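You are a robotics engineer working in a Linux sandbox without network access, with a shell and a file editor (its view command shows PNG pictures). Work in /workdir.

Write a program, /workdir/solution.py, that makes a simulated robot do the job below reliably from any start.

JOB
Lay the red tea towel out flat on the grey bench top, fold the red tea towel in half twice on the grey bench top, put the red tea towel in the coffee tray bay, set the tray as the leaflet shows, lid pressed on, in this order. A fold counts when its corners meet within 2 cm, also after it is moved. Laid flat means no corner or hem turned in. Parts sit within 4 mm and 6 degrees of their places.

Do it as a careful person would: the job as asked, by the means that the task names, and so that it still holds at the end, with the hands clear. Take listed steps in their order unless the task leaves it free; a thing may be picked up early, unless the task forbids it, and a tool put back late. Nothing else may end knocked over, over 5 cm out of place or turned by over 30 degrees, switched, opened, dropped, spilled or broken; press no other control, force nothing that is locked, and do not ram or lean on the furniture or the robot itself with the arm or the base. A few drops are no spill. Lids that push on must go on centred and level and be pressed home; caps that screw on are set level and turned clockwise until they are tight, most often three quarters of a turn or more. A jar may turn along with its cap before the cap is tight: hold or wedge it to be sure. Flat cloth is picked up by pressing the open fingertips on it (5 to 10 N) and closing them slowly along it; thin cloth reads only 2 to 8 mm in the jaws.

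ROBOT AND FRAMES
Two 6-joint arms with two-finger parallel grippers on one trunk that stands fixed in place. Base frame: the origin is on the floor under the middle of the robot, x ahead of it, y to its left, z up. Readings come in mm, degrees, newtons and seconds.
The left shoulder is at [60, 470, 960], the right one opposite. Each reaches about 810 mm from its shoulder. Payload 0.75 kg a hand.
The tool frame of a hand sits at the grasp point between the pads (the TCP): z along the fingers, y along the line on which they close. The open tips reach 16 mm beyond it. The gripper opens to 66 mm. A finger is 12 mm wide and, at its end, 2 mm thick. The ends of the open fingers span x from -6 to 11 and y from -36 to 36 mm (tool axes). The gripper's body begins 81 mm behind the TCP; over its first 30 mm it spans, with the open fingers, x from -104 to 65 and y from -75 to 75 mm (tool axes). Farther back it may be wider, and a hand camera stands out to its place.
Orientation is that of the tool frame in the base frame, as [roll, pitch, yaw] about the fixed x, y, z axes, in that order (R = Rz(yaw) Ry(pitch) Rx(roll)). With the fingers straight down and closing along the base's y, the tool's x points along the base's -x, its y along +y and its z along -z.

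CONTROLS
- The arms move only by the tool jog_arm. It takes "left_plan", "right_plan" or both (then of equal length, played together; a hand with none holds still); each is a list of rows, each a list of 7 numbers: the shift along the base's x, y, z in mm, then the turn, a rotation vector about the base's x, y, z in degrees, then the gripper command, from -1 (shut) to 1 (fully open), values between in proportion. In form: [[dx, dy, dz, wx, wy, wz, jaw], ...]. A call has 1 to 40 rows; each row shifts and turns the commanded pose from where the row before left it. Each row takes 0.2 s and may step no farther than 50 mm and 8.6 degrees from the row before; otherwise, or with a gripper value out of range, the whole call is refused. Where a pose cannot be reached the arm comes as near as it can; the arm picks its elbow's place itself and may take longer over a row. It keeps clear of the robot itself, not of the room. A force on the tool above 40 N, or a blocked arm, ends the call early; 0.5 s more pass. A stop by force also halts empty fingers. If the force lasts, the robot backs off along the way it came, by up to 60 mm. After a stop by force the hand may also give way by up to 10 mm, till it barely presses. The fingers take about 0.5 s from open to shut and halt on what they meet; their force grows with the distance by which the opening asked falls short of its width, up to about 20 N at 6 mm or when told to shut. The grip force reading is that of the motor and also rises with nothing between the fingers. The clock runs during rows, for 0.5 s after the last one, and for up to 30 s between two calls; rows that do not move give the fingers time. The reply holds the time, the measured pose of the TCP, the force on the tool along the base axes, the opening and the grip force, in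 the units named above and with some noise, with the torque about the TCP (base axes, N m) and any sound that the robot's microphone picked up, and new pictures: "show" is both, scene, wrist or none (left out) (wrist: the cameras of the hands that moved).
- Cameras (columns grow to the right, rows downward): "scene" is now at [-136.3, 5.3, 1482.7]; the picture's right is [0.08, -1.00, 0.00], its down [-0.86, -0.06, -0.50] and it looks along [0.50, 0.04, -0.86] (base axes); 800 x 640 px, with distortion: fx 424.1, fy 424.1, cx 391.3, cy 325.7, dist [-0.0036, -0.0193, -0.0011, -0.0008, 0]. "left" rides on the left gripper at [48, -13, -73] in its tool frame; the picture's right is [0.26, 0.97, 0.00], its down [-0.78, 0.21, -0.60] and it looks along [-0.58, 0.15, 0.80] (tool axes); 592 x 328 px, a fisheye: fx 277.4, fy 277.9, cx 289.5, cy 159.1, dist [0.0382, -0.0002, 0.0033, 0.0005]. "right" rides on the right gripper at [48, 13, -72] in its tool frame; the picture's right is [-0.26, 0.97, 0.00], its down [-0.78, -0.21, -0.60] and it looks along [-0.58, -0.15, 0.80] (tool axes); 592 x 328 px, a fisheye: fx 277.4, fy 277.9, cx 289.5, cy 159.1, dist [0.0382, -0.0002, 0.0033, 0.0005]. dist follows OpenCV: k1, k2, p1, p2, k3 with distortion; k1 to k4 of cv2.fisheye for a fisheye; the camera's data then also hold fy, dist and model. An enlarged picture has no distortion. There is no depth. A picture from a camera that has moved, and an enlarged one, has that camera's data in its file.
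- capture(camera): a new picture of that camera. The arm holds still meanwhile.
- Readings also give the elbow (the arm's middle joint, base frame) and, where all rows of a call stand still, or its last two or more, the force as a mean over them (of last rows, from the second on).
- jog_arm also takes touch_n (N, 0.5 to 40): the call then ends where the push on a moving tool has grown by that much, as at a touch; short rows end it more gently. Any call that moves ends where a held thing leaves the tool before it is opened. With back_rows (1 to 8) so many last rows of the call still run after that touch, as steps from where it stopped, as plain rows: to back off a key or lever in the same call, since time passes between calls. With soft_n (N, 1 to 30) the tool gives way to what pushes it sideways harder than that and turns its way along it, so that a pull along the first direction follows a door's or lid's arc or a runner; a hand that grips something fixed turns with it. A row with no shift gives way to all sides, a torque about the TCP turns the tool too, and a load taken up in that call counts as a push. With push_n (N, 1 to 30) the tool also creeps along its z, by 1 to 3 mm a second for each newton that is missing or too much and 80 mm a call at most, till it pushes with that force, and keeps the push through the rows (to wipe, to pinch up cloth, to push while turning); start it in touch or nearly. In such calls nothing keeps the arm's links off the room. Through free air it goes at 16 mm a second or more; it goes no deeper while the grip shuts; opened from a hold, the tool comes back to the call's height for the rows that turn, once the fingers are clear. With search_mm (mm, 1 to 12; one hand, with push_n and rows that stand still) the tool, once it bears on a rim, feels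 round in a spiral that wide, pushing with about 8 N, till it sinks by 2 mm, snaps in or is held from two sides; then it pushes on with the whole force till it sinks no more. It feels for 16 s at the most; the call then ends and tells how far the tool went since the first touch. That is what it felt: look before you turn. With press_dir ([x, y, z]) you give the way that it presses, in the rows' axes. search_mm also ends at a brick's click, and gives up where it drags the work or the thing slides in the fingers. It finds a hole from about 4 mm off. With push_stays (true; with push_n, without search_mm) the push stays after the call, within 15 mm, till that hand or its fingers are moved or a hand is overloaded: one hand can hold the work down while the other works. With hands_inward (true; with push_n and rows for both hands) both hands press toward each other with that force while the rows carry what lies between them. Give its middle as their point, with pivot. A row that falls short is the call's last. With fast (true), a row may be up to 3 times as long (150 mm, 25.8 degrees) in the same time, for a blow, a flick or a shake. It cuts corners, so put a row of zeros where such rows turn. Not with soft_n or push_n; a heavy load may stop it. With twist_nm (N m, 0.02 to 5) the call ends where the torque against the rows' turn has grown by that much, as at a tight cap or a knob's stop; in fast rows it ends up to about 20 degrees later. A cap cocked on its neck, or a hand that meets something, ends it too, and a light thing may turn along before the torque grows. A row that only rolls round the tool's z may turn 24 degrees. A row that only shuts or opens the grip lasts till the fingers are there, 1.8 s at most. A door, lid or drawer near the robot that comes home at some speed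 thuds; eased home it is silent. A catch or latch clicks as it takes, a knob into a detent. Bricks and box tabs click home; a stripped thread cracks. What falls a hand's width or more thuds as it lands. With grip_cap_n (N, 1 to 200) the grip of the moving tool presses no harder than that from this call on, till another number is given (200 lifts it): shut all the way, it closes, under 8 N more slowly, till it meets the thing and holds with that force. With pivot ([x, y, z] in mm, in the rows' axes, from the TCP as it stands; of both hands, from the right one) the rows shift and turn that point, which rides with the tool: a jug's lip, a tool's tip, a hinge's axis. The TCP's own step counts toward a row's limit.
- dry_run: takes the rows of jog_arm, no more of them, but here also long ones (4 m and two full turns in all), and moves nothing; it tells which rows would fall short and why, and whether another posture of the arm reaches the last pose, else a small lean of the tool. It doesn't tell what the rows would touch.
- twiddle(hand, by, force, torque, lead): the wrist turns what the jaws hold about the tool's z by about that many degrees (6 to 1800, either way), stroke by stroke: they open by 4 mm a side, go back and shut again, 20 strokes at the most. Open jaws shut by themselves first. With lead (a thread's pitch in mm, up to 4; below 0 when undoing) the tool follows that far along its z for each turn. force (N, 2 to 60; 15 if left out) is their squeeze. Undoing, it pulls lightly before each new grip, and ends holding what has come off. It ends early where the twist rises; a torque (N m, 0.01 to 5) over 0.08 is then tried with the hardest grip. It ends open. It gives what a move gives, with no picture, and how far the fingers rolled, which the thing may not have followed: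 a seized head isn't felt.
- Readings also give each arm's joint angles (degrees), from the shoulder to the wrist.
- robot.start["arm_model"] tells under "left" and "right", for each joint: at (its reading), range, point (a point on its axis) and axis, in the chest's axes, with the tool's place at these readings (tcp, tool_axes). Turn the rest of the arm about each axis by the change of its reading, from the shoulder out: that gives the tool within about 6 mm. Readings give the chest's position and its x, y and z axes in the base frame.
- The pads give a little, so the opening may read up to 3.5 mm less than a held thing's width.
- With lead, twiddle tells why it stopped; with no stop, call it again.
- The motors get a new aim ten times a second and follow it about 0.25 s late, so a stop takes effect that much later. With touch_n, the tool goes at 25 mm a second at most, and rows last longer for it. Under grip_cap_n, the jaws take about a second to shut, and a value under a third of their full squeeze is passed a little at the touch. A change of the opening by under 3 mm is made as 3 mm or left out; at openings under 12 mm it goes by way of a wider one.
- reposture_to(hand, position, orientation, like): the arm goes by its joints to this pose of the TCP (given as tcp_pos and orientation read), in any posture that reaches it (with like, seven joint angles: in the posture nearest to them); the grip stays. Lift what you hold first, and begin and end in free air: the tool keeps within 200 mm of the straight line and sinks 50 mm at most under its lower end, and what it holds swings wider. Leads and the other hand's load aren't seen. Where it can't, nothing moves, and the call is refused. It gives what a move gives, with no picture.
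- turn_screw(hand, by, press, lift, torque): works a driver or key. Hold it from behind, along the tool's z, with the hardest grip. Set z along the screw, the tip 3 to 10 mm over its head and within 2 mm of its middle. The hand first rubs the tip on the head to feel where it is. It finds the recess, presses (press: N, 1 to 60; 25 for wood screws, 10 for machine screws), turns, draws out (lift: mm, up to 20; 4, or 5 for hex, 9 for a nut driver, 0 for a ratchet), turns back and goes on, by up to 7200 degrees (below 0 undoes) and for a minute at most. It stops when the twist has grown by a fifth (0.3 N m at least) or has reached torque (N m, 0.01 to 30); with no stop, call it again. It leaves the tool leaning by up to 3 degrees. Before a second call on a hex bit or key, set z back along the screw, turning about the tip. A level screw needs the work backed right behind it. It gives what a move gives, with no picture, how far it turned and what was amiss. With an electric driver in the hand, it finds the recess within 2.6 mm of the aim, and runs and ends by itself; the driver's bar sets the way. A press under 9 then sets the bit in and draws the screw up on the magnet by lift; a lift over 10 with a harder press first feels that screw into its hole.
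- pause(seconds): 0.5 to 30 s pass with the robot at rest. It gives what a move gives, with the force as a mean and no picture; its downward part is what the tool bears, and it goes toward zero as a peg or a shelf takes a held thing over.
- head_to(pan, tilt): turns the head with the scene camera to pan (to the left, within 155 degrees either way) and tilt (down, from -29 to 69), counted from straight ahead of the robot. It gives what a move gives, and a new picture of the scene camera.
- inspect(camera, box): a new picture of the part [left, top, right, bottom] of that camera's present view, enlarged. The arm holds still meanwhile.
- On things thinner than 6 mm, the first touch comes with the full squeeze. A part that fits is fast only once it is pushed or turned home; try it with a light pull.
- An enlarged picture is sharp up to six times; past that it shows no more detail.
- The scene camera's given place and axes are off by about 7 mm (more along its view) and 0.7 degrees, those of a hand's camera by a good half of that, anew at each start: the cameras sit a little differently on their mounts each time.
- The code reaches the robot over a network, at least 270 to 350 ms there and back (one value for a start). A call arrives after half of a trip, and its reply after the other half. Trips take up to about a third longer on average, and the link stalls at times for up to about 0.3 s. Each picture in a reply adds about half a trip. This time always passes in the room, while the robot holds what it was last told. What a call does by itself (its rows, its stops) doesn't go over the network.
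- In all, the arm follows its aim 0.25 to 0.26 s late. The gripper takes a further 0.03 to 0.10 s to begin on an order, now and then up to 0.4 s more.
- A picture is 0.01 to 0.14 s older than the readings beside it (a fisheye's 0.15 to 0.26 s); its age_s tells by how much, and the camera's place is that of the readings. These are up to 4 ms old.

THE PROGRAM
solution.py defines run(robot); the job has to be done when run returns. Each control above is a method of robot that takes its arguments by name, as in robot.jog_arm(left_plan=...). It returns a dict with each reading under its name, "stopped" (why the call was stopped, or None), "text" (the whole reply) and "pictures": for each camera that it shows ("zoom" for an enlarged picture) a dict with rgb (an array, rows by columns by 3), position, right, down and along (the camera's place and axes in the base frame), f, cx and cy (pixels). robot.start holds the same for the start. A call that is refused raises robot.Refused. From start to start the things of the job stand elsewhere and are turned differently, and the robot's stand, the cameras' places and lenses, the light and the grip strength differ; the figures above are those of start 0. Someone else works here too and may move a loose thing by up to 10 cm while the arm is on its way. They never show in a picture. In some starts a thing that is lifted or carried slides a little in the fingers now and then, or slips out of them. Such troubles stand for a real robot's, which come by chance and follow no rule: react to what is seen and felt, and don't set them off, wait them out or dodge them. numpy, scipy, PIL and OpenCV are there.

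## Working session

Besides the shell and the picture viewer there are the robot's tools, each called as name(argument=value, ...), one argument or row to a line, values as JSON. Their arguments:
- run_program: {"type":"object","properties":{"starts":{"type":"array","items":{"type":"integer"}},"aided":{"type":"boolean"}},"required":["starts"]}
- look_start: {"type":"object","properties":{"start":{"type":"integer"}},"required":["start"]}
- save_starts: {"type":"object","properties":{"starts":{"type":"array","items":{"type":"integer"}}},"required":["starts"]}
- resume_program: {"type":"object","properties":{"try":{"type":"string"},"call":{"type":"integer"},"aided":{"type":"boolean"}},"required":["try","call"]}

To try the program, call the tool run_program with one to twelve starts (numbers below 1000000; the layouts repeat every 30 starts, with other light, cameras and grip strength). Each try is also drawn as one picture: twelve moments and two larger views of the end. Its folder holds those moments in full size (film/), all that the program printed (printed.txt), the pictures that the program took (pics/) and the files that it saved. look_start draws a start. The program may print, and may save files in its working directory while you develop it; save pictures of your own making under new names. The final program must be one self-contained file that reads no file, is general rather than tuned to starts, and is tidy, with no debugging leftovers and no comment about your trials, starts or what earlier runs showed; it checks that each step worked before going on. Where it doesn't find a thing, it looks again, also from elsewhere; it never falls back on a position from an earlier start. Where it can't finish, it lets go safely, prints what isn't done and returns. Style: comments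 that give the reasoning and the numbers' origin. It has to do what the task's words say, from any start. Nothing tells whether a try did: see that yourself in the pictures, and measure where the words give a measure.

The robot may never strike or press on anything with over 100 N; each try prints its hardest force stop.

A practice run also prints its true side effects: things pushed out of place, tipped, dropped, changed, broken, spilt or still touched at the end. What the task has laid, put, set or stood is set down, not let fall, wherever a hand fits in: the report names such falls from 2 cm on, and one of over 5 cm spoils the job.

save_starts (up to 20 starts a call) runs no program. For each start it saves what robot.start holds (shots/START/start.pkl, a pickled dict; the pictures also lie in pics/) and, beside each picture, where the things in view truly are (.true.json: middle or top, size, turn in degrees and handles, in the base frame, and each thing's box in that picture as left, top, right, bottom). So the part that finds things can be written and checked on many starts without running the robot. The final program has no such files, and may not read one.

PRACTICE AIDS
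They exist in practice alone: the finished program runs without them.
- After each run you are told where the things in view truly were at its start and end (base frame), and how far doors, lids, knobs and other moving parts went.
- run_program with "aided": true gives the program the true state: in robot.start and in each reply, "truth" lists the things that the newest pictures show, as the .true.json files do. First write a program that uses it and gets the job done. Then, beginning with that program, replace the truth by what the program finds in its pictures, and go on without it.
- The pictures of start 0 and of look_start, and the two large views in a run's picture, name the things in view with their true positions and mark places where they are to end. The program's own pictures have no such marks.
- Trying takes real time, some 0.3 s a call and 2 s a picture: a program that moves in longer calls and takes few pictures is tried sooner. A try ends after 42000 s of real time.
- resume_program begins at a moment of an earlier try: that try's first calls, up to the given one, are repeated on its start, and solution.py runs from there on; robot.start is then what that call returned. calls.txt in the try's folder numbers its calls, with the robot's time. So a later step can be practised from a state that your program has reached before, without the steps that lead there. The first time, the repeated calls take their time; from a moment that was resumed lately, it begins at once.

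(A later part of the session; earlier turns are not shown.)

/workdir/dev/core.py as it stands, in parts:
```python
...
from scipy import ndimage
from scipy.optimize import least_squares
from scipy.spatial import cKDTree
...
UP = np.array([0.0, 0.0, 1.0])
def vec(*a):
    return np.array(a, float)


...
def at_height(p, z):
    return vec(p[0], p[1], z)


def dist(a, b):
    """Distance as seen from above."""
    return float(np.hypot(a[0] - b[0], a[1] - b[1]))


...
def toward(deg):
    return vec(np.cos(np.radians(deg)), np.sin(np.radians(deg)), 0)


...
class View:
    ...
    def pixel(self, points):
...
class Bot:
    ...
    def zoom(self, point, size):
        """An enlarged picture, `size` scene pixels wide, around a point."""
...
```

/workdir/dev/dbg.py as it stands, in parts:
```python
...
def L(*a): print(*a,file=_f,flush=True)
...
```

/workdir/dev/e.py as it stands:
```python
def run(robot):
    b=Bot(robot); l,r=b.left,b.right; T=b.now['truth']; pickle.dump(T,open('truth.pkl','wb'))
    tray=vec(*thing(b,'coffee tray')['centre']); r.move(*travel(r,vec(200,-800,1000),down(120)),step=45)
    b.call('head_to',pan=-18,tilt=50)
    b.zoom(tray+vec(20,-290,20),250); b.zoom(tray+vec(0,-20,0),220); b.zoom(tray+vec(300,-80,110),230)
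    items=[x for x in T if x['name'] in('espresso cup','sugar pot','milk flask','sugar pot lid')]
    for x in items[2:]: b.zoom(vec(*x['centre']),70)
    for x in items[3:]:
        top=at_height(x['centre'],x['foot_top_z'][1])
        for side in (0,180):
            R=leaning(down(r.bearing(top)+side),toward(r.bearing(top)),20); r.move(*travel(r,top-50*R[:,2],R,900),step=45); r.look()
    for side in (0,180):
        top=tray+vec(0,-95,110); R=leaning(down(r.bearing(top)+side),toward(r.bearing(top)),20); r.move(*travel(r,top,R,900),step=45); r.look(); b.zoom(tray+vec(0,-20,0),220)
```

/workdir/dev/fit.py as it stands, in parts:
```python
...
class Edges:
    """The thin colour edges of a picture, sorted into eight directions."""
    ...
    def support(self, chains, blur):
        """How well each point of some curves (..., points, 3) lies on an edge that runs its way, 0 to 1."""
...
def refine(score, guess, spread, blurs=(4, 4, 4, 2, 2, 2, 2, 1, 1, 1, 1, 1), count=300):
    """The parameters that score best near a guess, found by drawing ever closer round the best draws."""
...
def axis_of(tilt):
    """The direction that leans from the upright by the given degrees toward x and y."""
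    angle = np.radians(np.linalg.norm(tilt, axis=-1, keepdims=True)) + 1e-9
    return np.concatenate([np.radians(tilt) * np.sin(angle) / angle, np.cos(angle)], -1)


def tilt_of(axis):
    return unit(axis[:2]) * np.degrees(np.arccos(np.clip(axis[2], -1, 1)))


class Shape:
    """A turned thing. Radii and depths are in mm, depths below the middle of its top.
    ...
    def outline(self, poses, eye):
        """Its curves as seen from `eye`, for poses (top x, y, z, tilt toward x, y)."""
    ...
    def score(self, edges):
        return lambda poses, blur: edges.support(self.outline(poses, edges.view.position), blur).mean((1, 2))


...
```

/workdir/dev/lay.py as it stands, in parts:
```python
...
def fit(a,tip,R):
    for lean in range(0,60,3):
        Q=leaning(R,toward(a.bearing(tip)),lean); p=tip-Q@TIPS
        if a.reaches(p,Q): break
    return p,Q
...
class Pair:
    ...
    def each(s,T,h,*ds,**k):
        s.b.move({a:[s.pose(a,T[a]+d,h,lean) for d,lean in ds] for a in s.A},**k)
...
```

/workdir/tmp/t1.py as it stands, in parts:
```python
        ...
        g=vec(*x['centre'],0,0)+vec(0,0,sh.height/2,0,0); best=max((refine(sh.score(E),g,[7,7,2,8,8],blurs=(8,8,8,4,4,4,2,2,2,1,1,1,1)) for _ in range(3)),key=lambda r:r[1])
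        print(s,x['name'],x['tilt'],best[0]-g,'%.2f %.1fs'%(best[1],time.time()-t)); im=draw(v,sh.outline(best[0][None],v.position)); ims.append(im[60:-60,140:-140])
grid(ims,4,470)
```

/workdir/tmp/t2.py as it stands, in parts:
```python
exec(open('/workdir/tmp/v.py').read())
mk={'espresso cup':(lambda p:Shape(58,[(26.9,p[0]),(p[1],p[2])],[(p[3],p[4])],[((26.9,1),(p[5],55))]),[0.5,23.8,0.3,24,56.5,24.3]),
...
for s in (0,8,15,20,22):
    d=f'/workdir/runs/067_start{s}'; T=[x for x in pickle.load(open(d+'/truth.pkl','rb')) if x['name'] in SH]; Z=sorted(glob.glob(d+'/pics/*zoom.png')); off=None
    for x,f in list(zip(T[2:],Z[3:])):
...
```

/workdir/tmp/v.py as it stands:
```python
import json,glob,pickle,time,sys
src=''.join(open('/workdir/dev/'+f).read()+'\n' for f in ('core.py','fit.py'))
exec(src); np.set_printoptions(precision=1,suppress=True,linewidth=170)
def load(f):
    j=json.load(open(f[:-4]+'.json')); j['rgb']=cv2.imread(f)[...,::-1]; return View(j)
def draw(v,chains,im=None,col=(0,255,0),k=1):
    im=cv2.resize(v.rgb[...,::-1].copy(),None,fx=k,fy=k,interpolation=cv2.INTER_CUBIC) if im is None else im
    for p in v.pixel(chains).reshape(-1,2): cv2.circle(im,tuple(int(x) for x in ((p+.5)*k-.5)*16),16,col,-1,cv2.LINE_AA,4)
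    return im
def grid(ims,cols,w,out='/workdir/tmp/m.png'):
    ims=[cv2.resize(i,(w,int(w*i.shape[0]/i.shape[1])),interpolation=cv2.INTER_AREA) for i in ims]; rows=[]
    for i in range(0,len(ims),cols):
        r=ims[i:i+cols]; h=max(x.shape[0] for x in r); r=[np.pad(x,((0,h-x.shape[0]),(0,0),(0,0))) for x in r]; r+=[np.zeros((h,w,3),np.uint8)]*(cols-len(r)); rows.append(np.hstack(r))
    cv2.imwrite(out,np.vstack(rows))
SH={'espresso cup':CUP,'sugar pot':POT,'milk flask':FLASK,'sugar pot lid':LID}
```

View /workdir/tmp/m.png

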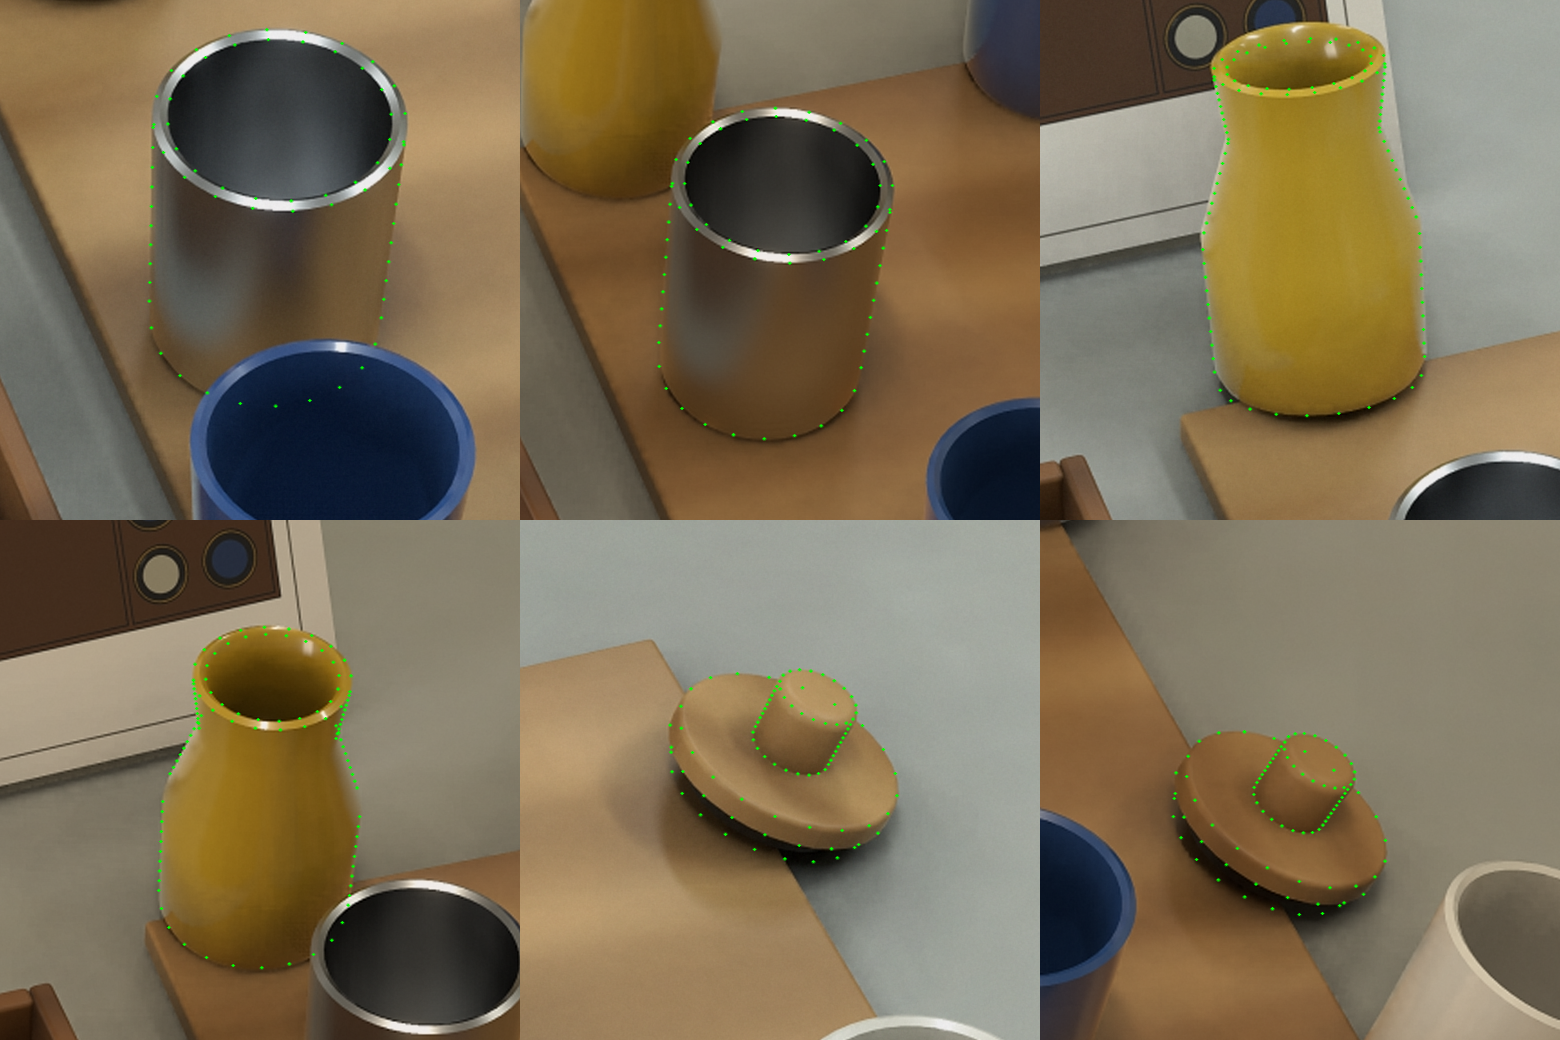

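```bash
cd /workdir; python3 - <<'E'
s=open('dev/fit.py').read(); i=s.index('CUP = ')
s=s[:i]+'''# Profiles measured in enlarged pictures.
CUP = Shape(58, [(26.9, 0.5), (23.9, 0.4)], [(23.7, 57.5)], [((26.9, 1), (23.6, 55))])
POT = Shape(62, [(25.3, 0.4), (22.5, 0.4)], [(23.9, 61)], [((25.3, 1), (24.3, 59))])
FLASK = Shape(75, [(18.9, 0.5), (16, 0.3)], [(23.1, 73.8)],
              [((18.9, 1), (16.6, 16)), ((16.6, 16), (24.3, 39)), ((24.3, 39), (23.6, 72))])
LID = Shape(29, [(9.1, 0.3), (26, 16)], [(26.3, 21.2), (9.1, 15), (23.3, 27.8)], [((9.1, 2), (9.1, 15))])


def line(a, b, pieces=1):
    """A straight edge as curves of ten points each."""
    return np.linspace(a, b, 10 * pieces + 2)[1:-1].reshape(pieces, 10, -1)


def box(x0, y0, x1, y1, z, pieces=2):
    corners = vec((x0, y0, z), (x1, y0, z), (x1, y1, z), (x0, y1, z))
    return np.concatenate([line(a, b, pieces) for a, b in zip(corners, np.roll(corners, 1, 0))])


def circle(centre, radius):
    a = np.radians(np.arange(0, 360, 18)).reshape(2, 10)
    return centre + radius * np.stack([np.cos(a), np.sin(a), 0 * a], -1)


def placed(points, poses):
    """Points of a thing that stands on the bench, for poses (x, y, heading)."""
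    poses = np.asarray(poses, float)
    x, y, a = (poses[..., k].reshape(poses.shape[:-1] + (1,) * (np.ndim(points) - 1)) for k in range(3))
    c, s, (px, py, pz) = np.cos(np.radians(a)), np.sin(np.radians(a)), np.moveaxis(np.asarray(points, float), -1, 0)
    return np.stack([x + c * px - s * py, y + s * px + c * py, pz + 0 * x], -1)


def peaks(score, poses, apart, count, blur):
    """The best of many poses, no two of them nearer than `apart`."""
    merit = np.concatenate([score(part, blur) for part in np.array_split(poses, len(poses) // 3000 + 1)])
    found = []
    while len(found) < count and merit.max() > 0:
        found.append(poses[np.argmax(merit)])
        merit[np.hypot(*(poses - found[-1])[:, :2].T) < apart] = 0
    return found


def lattice(*ranges):
    return np.stack(np.meshgrid(*ranges), -1).reshape(-1, len(ranges)).astype(float)
'''
open('dev/fit.py','w').write(s)
E
cat > tmp/t3.py <<'E'
exec(open('/workdir/tmp/v.py').read())
ims=[]
v=load('/workdir/runs/005_start0/pics/005_zoom.png'); k=v.rgb.shape[1]/640
C=np.array([[74,398],[53,28],[582,28]])*k
def model(p):
    x,y,W,H,al=p; up=vec(np.sin(np.radians(al)),0,np.cos(np.radians(al))); f=vec(x,y,740); return f,up,np.array([f+[0,W/2,0],f+[0,W/2,0]+H*up,f-[0,W/2,0]+H*up])
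r=least_squares(lambda p:np.append((v.pixel(model(p)[2])-C).ravel(),(740+p[3]*np.cos(np.radians(p[4]))-1005)),[658,-30,420,280,20]); print(r.x,r.fun)
f,up,_=model(r.x); a,b=np.mgrid[290:-10:-1/3,215:-215:-1/3]; uv=v.pixel(f+a[...,None]*up+b[...,None]*vec(0,1,0)).astype(np.float32)
im=cv2.remap(v.rgb[...,::-1].copy(),uv[...,0],uv[...,1],cv2.INTER_CUBIC)
for y in range(-200,201,20): cv2.putText(im,str(y),(int((215-y)*3)-12,895),0,.4,(0,0,255)); cv2.line(im,(int((215-y)*3),860),(int((215-y)*3),880),(0,0,255))
for h in range(0,281,20): cv2.putText(im,str(h),(1262,int((290-h)*3)),0,.4,(0,0,255)); cv2.line(im,(1245,int((290-h)*3)),(1290,int((290-h)*3)),(0,0,255))
cv2.imwrite('/workdir/tmp/m.png',im)
# tray dims
D=[]
def tray(p): 
    R=[vec(x,y,755) for x in(-78,0,78) for y in(-56,-134)]
    return np.concatenate([circle(c,r) for c in R for r in p[:2]]+[box(-128,-185,128,185,770),box(-p[2],-p[3],p[2],p[3],770),line((-120,p[4],p[6]),(120,p[4],p[6]),2),line((-120,p[5],p[6]),(120,p[5],p[6]),2)])
p=vec(25.3,30.5,120,177,-10,-16,768)
for s in (0,8,15,20,22):
    d=f'/workdir/runs/067_start{s}'; c=[x for x in pickle.load(open(d+'/truth.pkl','rb')) if x['name']=='coffee tray'][0]['centre']; E=Edges(load(sorted(glob.glob(d+'/pics/*zoom.png'))[1]))
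    sc=lambda P,b:E.support(placed(tray(p),P[:,:3])+P[:,3,None,None,None]*UP,b).mean((1,2))
    q,m=max((refine(sc,[c[0],c[1],0,0],[10,10,1,5],blurs=(8,8,4,4,4,2,2,2,1,1,1,1)) for _ in range(3)),key=lambda r:r[1]); print(q-[c[0],c[1],0,0],'%.2f'%m); D.append((E,q))
for it in range(3):
    for i in range(len(p)):
        c=np.linspace(-1,1,21)*(3 if it<2 else 1); sc=[np.mean([E.support(placed(tray(p+np.eye(len(p))[i]*a),q[None,:3])+q[3]*UP,1).mean() for E,q in D]) for a in c]; p[i]+=c[np.argmax(sc)]
print(p,max(sc)); E,q=D[0]; cv2.imwrite('/workdir/tmp/m2.png',draw(E.view,placed(tray(p),q[:3])+q[3]*UP))
E
python3 tmp/t3.py
```

```text
[656.8 -26.2 418.3 301.5  28.8] [ 1.3  0.2 -1.2 -0.3 -0.   0.  -0.7]
[-3.1  3.5  0.4 -1.6] 0.48
[13.2 -4.2 -0.5 10.3] 0.55
[10.9 -1.4 -0.2 -2.4] 0.60
[ 3.2  3.6 -0.3  5. ] 0.54
[-1.6 -3.3  0.1  3. ] 0.52
[ 25.4  30.7 121.7 179.4 -11.3 -17.2 765.8] 0.62372065
```

View /workdir/tmp/m.png

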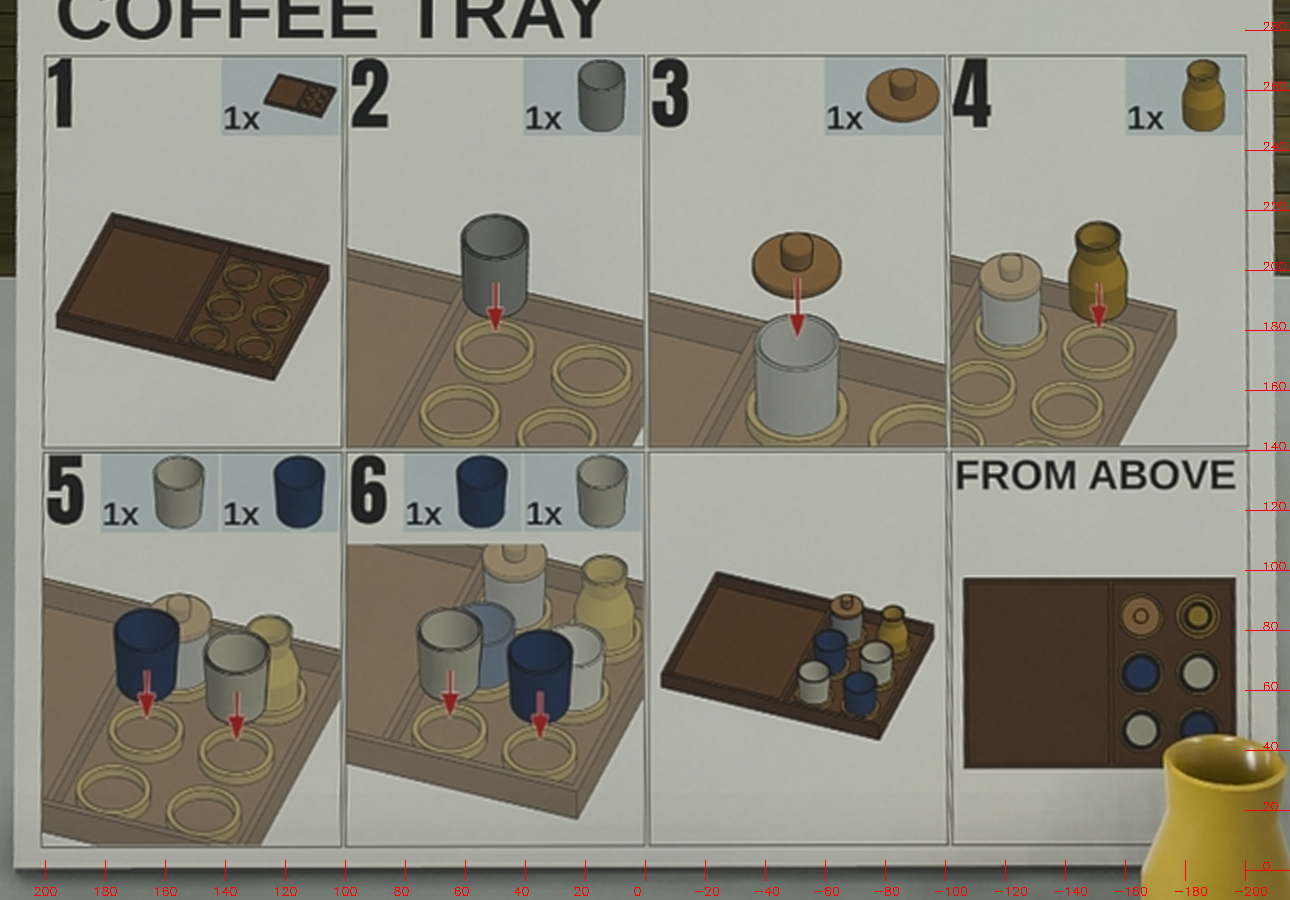

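View /workdir/tmp/m2.png

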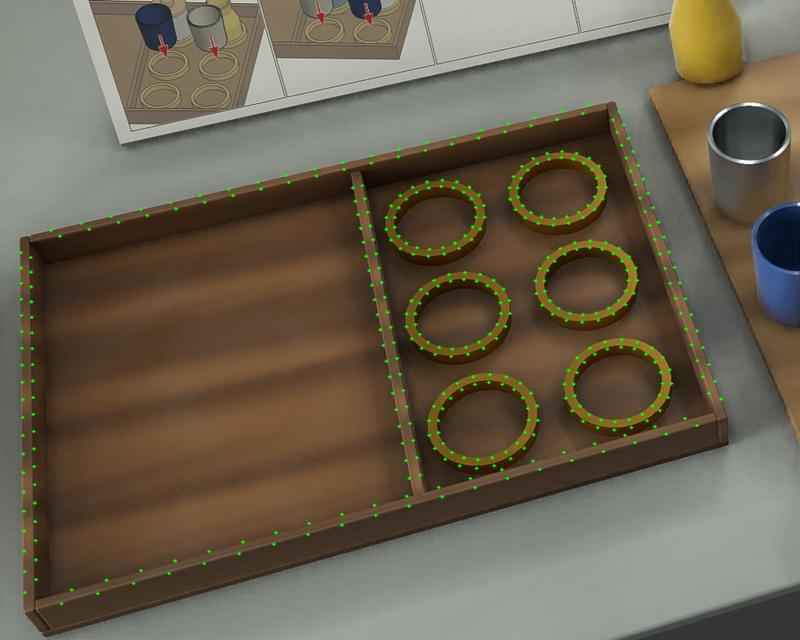

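```bash
cd /workdir; cat > tmp/t3.py <<'E'
exec(open('/workdir/tmp/v.py').read())
D=[]
def tray(p): 
    R=[vec(x+p[10],y,p[7]) for x in(-p[11],0,p[11]) for y in(p[8],p[9])]
    foot=[line((-128,-185,740),(-128,185,740),3),line((p[2],-p[3],745),(p[2],p[3],745),3)]
    return np.concatenate([circle(c,r) for c in R for r in p[:2]]+foot+[box(-128,-185,128,185,770,3),box(-p[2],-p[3],p[2],p[3],770,3),line((-120,p[4],p[6]),(120,p[4],p[6]),2),line((-120,p[5],p[6]),(120,p[5],p[6]),2)])
p=vec(25.3,30.6,122,179,-11,-17,768,755,-56,-134,0,78)
def put(M,P):
    R=Rotation.from_rotvec(P[:,3:],degrees=True).as_matrix(); return np.einsum('nij,abj->nabi',R,M-755*UP)+P[:,None,None,:3]
for s in (0,8,15,20,22):
    d=f'/workdir/runs/067_start{s}'; c=[x for x in pickle.load(open(d+'/truth.pkl','rb')) if x['name']=='coffee tray'][0]['centre']; E=Edges(load(sorted(glob.glob(d+'/pics/*zoom.png'))[1]))
    sc=lambda P,b:E.support(put(tray(p),P),b).mean((1,2))
    q,m=max((refine(sc,[*c,0,0,0],[10,10,6,.7,.7,.7],blurs=(8,8,4,4,4,2,2,2,2,1,1,1,1)) for _ in range(2)),key=lambda r:r[1]); D.append([E,q,c])
for it in range(6):
    for i in range(len(p)):
        c=np.linspace(-1,1,15)*(4 if it<3 else 1); sc=[np.mean([E.support(put(tray(p+np.eye(len(p))[i]*a),q[None]),2 if it<3 else 1).mean() for E,q,_ in D]) for a in c]; p[i]+=c[np.argmax(sc)]
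    M=tray(p)
    for d in D: d[1],_=refine(lambda P,b:d[0].support(put(M,P),b).mean((1,2)),d[1],[2,2,3,.4,.4,.3],blurs=(2,2,2,1,1,1,1),count=120)
    print(p,'%.2f'%max(sc))
for E,q,c in D: print(q-[*c,0,0,0])
E
python3 tmp/t3.py
```

```text
[  25.3   30.6  123.1  179.6  -11.6  -17.6  766.3  755.6  -56.  -134.     0.    77.4] 0.83
[  25.3   30.6  123.1  179.6  -11.6  -17.6  766.3  755.6  -56.  -134.     0.    77.4] 0.84
[  25.3   30.6  123.1  179.6  -11.6  -17.6  766.9  755.6  -56.  -134.     0.    77.4] 0.84
[  25.3   30.6  123.1  179.6  -11.7  -17.7  766.   755.9  -56.  -134.1    0.    77.3] 0.71
[  25.3   30.6  123.1  179.6  -11.9  -17.7  766.1  756.   -56.  -134.1    0.    77.3] 0.72
[  25.3   30.6  123.   179.6  -11.9  -17.9  766.1  756.1  -56.  -134.3    0.    77.3] 0.72
[-3.   3.8 -1.8  0.3  0.3  0.4]
[12.1 -3.8  9.9 -0.3 -0.1 -0.5]
[11.3 -1.1 -3.9  0.  -0.4 -0.2]
[-1.5  4.9  9.5  0.2 -0.  -0.2]
[-4.6 -2.3  6.3 -0.4  0.4 -0.2]
```

```bash
cd /workdir; cat > dev/things.py <<'E'
# ---------------------------------------------------------------------------
# Finding the tray, the leaflet and the crockery
# ---------------------------------------------------------------------------

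BENCH = 740.0
# The tray in its own axes (x across it, y toward the bay), measured in enlarged pictures.
TRAY_HALF, TRAY_FLOOR, TRAY_RIM, RING_TOP = vec(128, 185), 745.0, 770.0, 756.0
RINGS = vec(*[(x, y, TRAY_FLOOR) for x in (77.4, 0, -77.4) for y in (-56, -134)])
BAY = vec(0, 84, TRAY_FLOOR)
TRAY_WALLS = np.concatenate([box(-128, -185, 128, 185, TRAY_RIM, 3), box(-123, -180, 123, 180, TRAY_RIM, 3),
                             *[line((-120, y, 766), (120, y, 766), 2) for y in (-12, -18)]])
RING_EDGES = np.array([np.concatenate([circle(at_height(ring, RING_TOP), r) for r in (25.3, 30.6)]) for ring in RINGS])
TRAY_EDGES = np.concatenate([TRAY_WALLS, *RING_EDGES])
# The leaflet is 420 by 300 mm and leans back by 29 degrees. Its plan of the tray is drawn at 0.245 of life size.
LEAFLET_SLOPE = axis_of(vec(28.8, 0))
SHAPES = {"blue cup": CUP, "white cup": CUP, "sugar pot": POT, "milk flask": FLASK, "lid": LID}
FOR_RINGS = ["sugar pot", "milk flask", "blue cup", "blue cup", "white cup", "white cup"]


def standing(edges, curves):
    return lambda poses, blur: edges.support(placed(curves, poses), blur).mean((1, 2))


def search(edges, curves, poses, spread):
    """The best pose of a standing thing, and its score."""
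    starts = peaks(standing(edges, curves[::2]), poses, 20, 4, 4)
    return max((refine(standing(edges, curves), start, spread) for start in starts), key=lambda r: r[1])


def on_leaflet(points):
    return BENCH * UP + points[..., :1] * LEAFLET_SLOPE + points[..., 1:2] * vec(0, 1, 0)


def on_plan(points):
    return on_leaflet(vec(66, -151.5, 0) + 0.245 * points)


LEAFLET_EDGES = np.concatenate([on_leaflet(box(0, -209, 301, 209, 0, 4)), on_leaflet(box(7, -200, 271, 200, 0, 2)),
                                on_plan(box(-128, -185, 128, 185, 0, 2))])


def colours(view, points):
    """The picture's colours at some points, as fractions of the grey of bench and paper."""
    image = cv2.GaussianBlur(view.rgb.astype(np.float32), (0, 0), 2) + 1
    pixels = image[::4, ::4].reshape(-1, 3)
    paleness = pixels.min(1)
    grey = np.median(pixels[paleness > np.percentile(paleness, 75)], 0)
    u, v = np.moveaxis(np.clip(view.pixel(points), 0, vec(*image.shape[1::-1]) - 1).astype(int), -1, 0)
    return image[v, u] / grey


def looks_like(kind, colour):
    """Whether a colour suits the mouth of a vessel, or the lid's knob."""
    r, g, b = np.moveaxis(colour, -1, 0)
    plain = (b < 1.45 * r) & (r < 1.35 * b)
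    return {"blue cup": b >= 1.45 * r, "white cup": plain & (g > 0.48), "sugar pot": plain & (g <= 0.48),
            "milk flask": (b < 0.42 * g) & (r < 1.6 * g), "lid": (r > 1.3 * b) & (b > 0.42 * g)}[kind]


def read_leaflet(view, leaflet):
    """What the plan shows in each ring. Taking the best match for all six at once allows for one being hidden."""
    plan = np.concatenate([on_plan(box(-128, -185, 128, 185, 0, 2)), *[on_plan(circle(ring, 23)) for ring in RINGS]])
    pose = refine(standing(Edges(view), plan), leaflet, [3, 3, 0.3])[0]
    seen = np.log(colours(view, placed(on_plan(RINGS), pose)))
    printed = {"sugar pot": (0.72, 0.52, 0.34), "milk flask": (0.62, 0.45, 0.15),
               "blue cup": (0.17, 0.22, 0.39), "white cup": (0.7, 0.69, 0.66)}
    cost = np.array([[min(np.linalg.norm(c - np.log(printed[kind])), 0.8) for c in seen] for kind in FOR_RINGS])
    kinds, rings = linear_sum_assignment(cost)
    L('   plan',np.exp(seen).round(2).tolist(),cost[kinds,rings].round(2).tolist())
    return [FOR_RINGS[k] for k in np.argsort(rings)], int((cost[kinds, rings] > 0.45).sum())


class Item:
    """A piece of crockery: the middle of its top and the direction of its axis."""

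    def __init__(self, kind, pose, score=0.0):
        self.kind, self.shape, self.pose, self.score = kind, SHAPES[kind], np.asarray(pose, float), score
        self.top, self.axis = self.pose[:3], axis_of(self.pose[3:])
        self.foot = self.top - self.shape.height * self.axis
        self.tilt = float(np.linalg.norm(self.pose[3:]))

    def fitted(self, edges, spread, tries=2):
        return Item(self.kind, *max((refine(self.shape.score(edges), self.pose, spread) for _ in range(tries)),
                                    key=lambda r: r[1]))

    def moved(self, top, axis):
        return Item(self.kind, [*top, *tilt_of(axis)], self.score)


def survey(view, middle, half):
    """The pieces of crockery that stand or lean within a rectangle on the bench."""
    edges = Edges(view)
    spots = lattice(*[np.arange(m - h, m + h, 4) for m, h in zip(middle, half)])
    tilts = [vec(0, 0)] + [18 * toward(a)[:2] for a in range(0, 360, 45)]
    found = []
    for kind, shape in SHAPES.items():
        tops = np.column_stack([spots, np.full(len(spots), TRAY_FLOOR + shape.height)])
        tops = tops[looks_like(kind, colours(view, tops))]
        if len(tops):
            poses = np.vstack([np.column_stack([tops, np.tile(tilt, (len(tops), 1))]) for tilt in tilts])
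            found += [Item(kind, pose).fitted(edges, [3, 3, 3, 6, 6], 1) for pose in peaks(shape.score(edges), poses, 12, 6, 2)]
    items = []
    for item in sorted(found, key=lambda item: -item.score):
        ok=looks_like(item.kind, colours(view, item.top)); clear=all(dist(item.top + item.foot, other.top + other.foot) > 80 or (item.kind == "lid") != (other.kind == "lid") and dist(item.top, other.top) > 25 for other in items)
        if item.score > 0.25 and ok and clear:
            items.append(item)
    return items
E
sed -i 's/from scipy.optimize import least_squares/from scipy.optimize import least_squares, linear_sum_assignment/' dev/core.py
sed -i "s/('core.py','fit.py'))/('core.py','fit.py','things.py')); L=print/" tmp/v.py
cat > tmp/t4.py <<'E'
exec(open('/workdir/tmp/v.py').read()); ims=[]
for s in (0,8,15,20,22):
    d=f'/workdir/runs/067_start{s}'; T=pickle.load(open(d+'/truth.pkl','rb')); c=vec(*[x for x in T if x['name']=='coffee tray'][0]['centre']); Z=sorted(glob.glob(d+'/pics/*zoom.png')); t=time.time()
    E=Edges(load(d+'/pics/003_scene.png')); q,m=search(E,TRAY_EDGES,lattice(range(330,560,8),range(-250,150,8),(-8,-4,0,4,8)),[5,5,2]); 
    lf,m2=search(E,LEAFLET_EDGES,lattice(q[0]+np.arange(130,330,8),q[1]+np.arange(-220,60,8),range(-12,13,3)),[5,5,2]); print(s,'tray',q-[*c[:2],0],'%.2f'%m,'leaflet',lf-[*c[:2],0],'%.2f %.1fs'%(m2,time.time()-t))
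    print(read_leaflet(load(Z[2]),lf)); t=time.time()
    v=load(Z[0]); items=survey(v,c[:2]+[20,-300],(260,180)); im=None
    print('  ',[(i.kind,round(i.score,2),round(i.tilt),colours(v,i.top).round(2).tolist()) for i in items].__repr__().replace('000000',''),'%.1fs'%(time.time()-t)) if 0 else print('  ',' | '.join('%s %.2f t%d %s'%(i.kind[:5],i.score,i.tilt,np.array2string(colours(v,i.top),precision=2)) for i in items),'%.1fs'%(time.time()-t))
    for i in items: im=draw(v,i.shape.outline(i.pose[None],v.position),im)
    ims.append(im[50:600,200:750])
grid(ims,3,520)
E
python3 tmp/t4.py
```

```text
Traceback (most recent call last):
  File "/workdir/tmp/t4.py", line 4, in <module>
    E=Edges(load(d+'/pics/003_scene.png')); q,m=search(E,TRAY_EDGES,lattice(range(330,560,8),range(-250,150,8),(-8,-4,0,4,8)),[5,5,2]);
            ~~~~^^^^^^^^^^^^^^^^^^^^^^^^^
  File "<string>", line 5, in load
FileNotFoundError: [Errno 2] No such file or directory: '/workdir/runs/067_start0/pics/003_scene.json'
```

View /workdir/tmp/m.png

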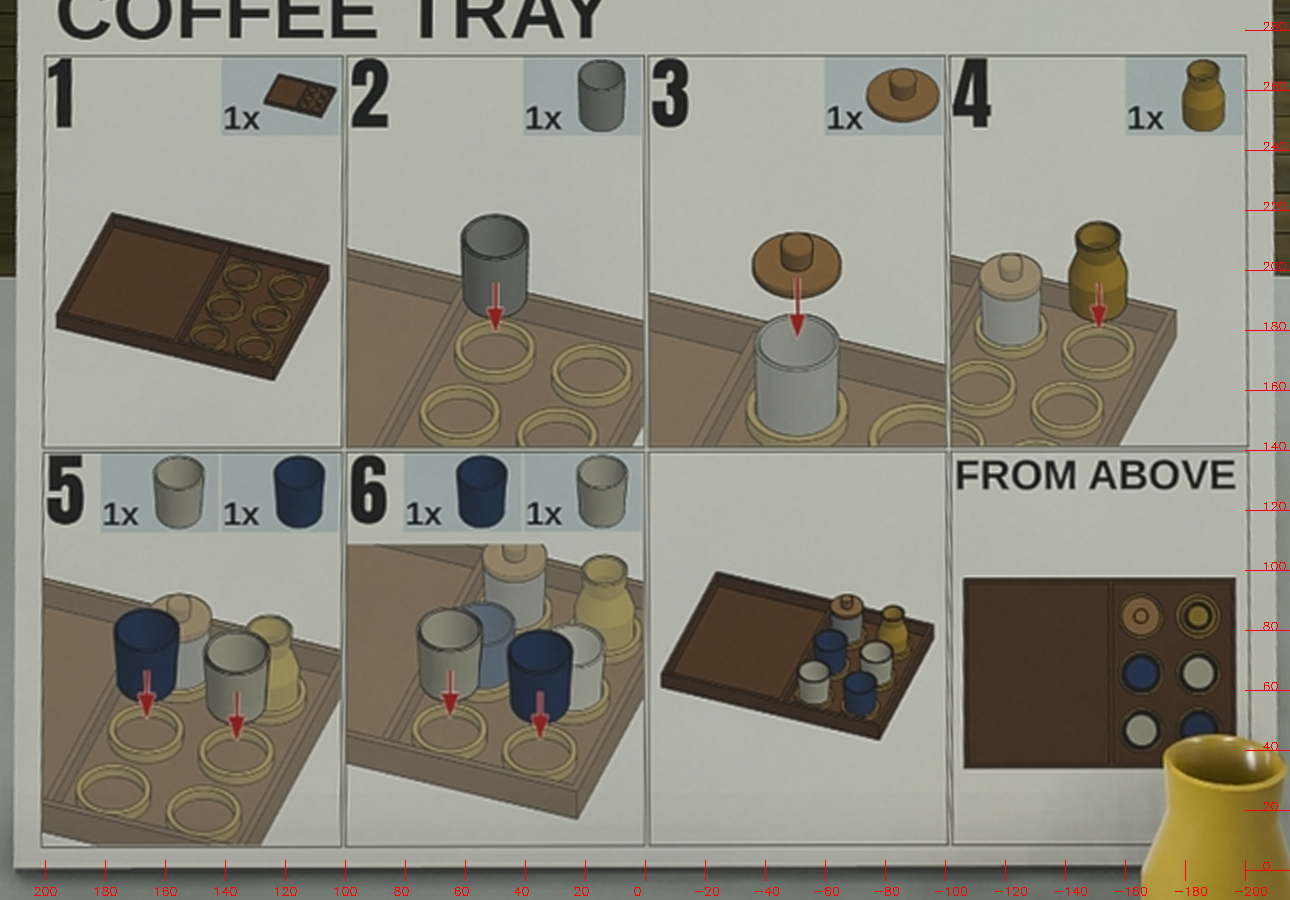

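```bash
cd /workdir; sed -i "s#d+'/pics/003_scene.png'#sorted(glob.glob(d+'/pics/*scene.png'))[1]#" tmp/t4.py; python3 tmp/t4.py
```

```text
0 tray [-5.1  4.6  0.4] 0.59 leaflet [216.6 -72.3  -1.2] 0.50 2.2s
   plan [[0.5799999833106995, 0.44999998807907104, 0.3100000023841858], [0.6100000143051147, 0.5, 0.23999999463558197], [0.23000000417232513, 0.28999999165534973, 0.4399999976158142], [0.7400000095367432, 0.7400000095367432, 0.6800000071525574], [0.7200000286102295, 0.7099999785423279, 0.6499999761581421], [0.2800000011920929, 0.3100000023841858, 0.3799999952316284]] [0.28, 0.5, 0.42, 0.61, 0.04, 0.09]
(['sugar pot', 'milk flask', 'blue cup', 'white cup', 'white cup', 'blue cup'], 2)
   white 0.72 t0 [0.52 0.51 0.49] | blue  0.65 t0 [0.05 0.11 0.24] | white 0.62 t19 [0.54 0.52 0.5 ] | sugar 0.59 t0 [0.4  0.41 0.44] | lid 0.53 t0 [1.08 0.88 0.67] | blue  0.53 t0 [0.05 0.11 0.25] | milk  0.48 t16 [0.72 0.57 0.21] | white 0.27 t6 [0.69 0.67 0.63] | lid 0.27 t3 [0.35 0.25 0.18] | lid 0.25 t2 [0.38 0.23 0.1 ] 3.0s
8 tray [19.  -4.6 -0.3] 0.62 leaflet [251.  -88.4  -2.2] 0.39 2.1s
   plan [[0.5799999833106995, 0.4399999976158142, 0.30000001192092896], [0.6000000238418579, 0.5, 0.25], [0.2199999988079071, 0.2800000011920929, 0.4300000071525574], [0.7400000095367432, 0.7300000190734863, 0.6800000071525574], [0.6899999976158142, 0.6800000071525574, 0.6299999952316284], [0.36000001430511475, 0.36000001430511475, 0.3700000047683716]] [0.29, 0.5, 0.38, 0.8, 0.06, 0.08]
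(['sugar pot', 'milk flask', 'blue cup', 'white cup', 'white cup', 'blue cup'], 2)
   white 0.70 t1 [0.64 0.62 0.58] | white 0.65 t1 [0.59 0.57 0.54] | blue  0.62 t1 [0.06 0.13 0.28] | sugar 0.62 t1 [0.38 0.4  0.43] | blue  0.54 t2 [0.06 0.14 0.29] | lid 0.51 t17 [1.1  0.88 0.63] | milk  0.51 t21 [0.69 0.54 0.19] | lid 0.28 t7 [0.41 0.26 0.14] | white 0.28 t20 [0.62 0.6  0.56] 3.0s
15 tray [ 7.2  0.6 -0.1] 0.65 leaflet [237.3 -91.8   0.5] 0.56 2.1s
   plan [[0.5600000023841858, 0.4300000071525574, 0.28999999165534973], [0.5699999928474426, 0.4699999988079071, 0.23999999463558197], [0.2199999988079071, 0.27000001072883606, 0.41999998688697815], [0.7200000286102295, 0.7099999785423279, 0.6499999761581421], [0.7200000286102295, 0.7099999785423279, 0.6499999761581421], [0.20999999344348907, 0.27000001072883606, 0.4099999964237213]] [0.35, 0.48, 0.31, 0.34, 0.04, 0.04]
(['sugar pot', 'milk flask', 'blue cup', 'white cup', 'white cup', 'blue cup'], 1)
   white 0.77 t1 [0.69 0.65 0.62] | white 0.68 t15 [0.7  0.66 0.64] | sugar 0.64 t0 [0.38 0.38 0.41] | blue  0.61 t0 [0.08 0.15 0.32] | blue  0.57 t0 [0.07 0.15 0.31] | milk  0.49 t0 [0.53 0.39 0.06] | lid 0.47 t19 [1.07 0.84 0.57] | lid 0.29 t22 [0.61 0.43 0.31] | white 0.29 t16 [0.66 0.62 0.59] | lid 0.27 t22 [0.65 0.46 0.32] 3.0s
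20 tray [ 5.   4.9 -0. ] 0.62 leaflet [231.4 -82.   -0.1] 0.41 2.1s
   plan [[0.5799999833106995, 0.4399999976158142, 0.28999999165534973], [0.5899999737739563, 0.49000000953674316, 0.23999999463558197], [0.2199999988079071, 0.2800000011920929, 0.41999998688697815], [0.7300000190734863, 0.7200000286102295, 0.6499999761581421], [0.7200000286102295, 0.7099999785423279, 0.6499999761581421], [0.2199999988079071, 0.27000001072883606, 0.4099999964237213]] [0.31, 0.48, 0.34, 0.34, 0.05, 0.04]
(['sugar pot', 'milk flask', 'blue cup', 'white cup', 'white cup', 'blue cup'], 1)
   white 0.73 t0 [0.6  0.57 0.54] | sugar 0.60 t2 [0.34 0.35 0.38] | white 0.60 t15 [0.65 0.63 0.6 ] | blue  0.58 t0 [0.06 0.13 0.27] | blue  0.57 t0 [0.05 0.12 0.27] | lid 0.50 t19 [1.06 0.84 0.58] | milk  0.43 t3 [0.48 0.35 0.05] | lid 0.29 t38 [0.73 0.54 0.41] | white 0.28 t21 [0.57 0.55 0.52] | lid 0.26 t22 [0.42 0.3  0.23] | lid 0.25 t24 [0.6  0.43 0.31] 3.1s
22 tray [-1.  -2.3  0.2] 0.64 leaflet [227.7 -85.4  -1. ] 0.42 2.2s
   plan [[0.5400000214576721, 0.4099999964237213, 0.2800000011920929], [0.5600000023841858, 0.44999998807907104, 0.2199999988079071], [0.20999999344348907, 0.25999999046325684, 0.4000000059604645], [0.699999988079071, 0.6800000071525574, 0.6200000047683716], [0.6899999976158142, 0.6600000262260437, 0.6000000238418579], [0.20999999344348907, 0.25999999046325684, 0.38999998569488525]] [0.42, 0.41, 0.29, 0.28, 0.07, 0.1]
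(['sugar pot', 'milk flask', 'blue cup', 'white cup', 'white cup', 'blue cup'], 0)
   white 0.71 t1 [0.6  0.58 0.56] | sugar 0.59 t3 [0.33 0.34 0.37] | blue  0.58 t1 [0.06 0.14 0.29] | white 0.58 t2 [0.56 0.54 0.52] | lid 0.57 t15 [1.08 0.87 0.63] | milk  0.54 t9 [0.44 0.33 0.06] | blue  0.53 t18 [0.08 0.17 0.33] | lid 0.32 t40 [0.35 0.27 0.21] | lid 0.29 t5 [0.38 0.24 0.11] | white 0.28 t17 [0.5  0.48 0.47] | lid 0.28 t3 [0.36 0.26 0.19] | blue  0.27 t17 [0.28 0.3  0.44] | milk  0.27 t19 [0.71 0.53 0.17] | lid 0.25 t17 [0.54 0.39 0.28] 3.1s
```

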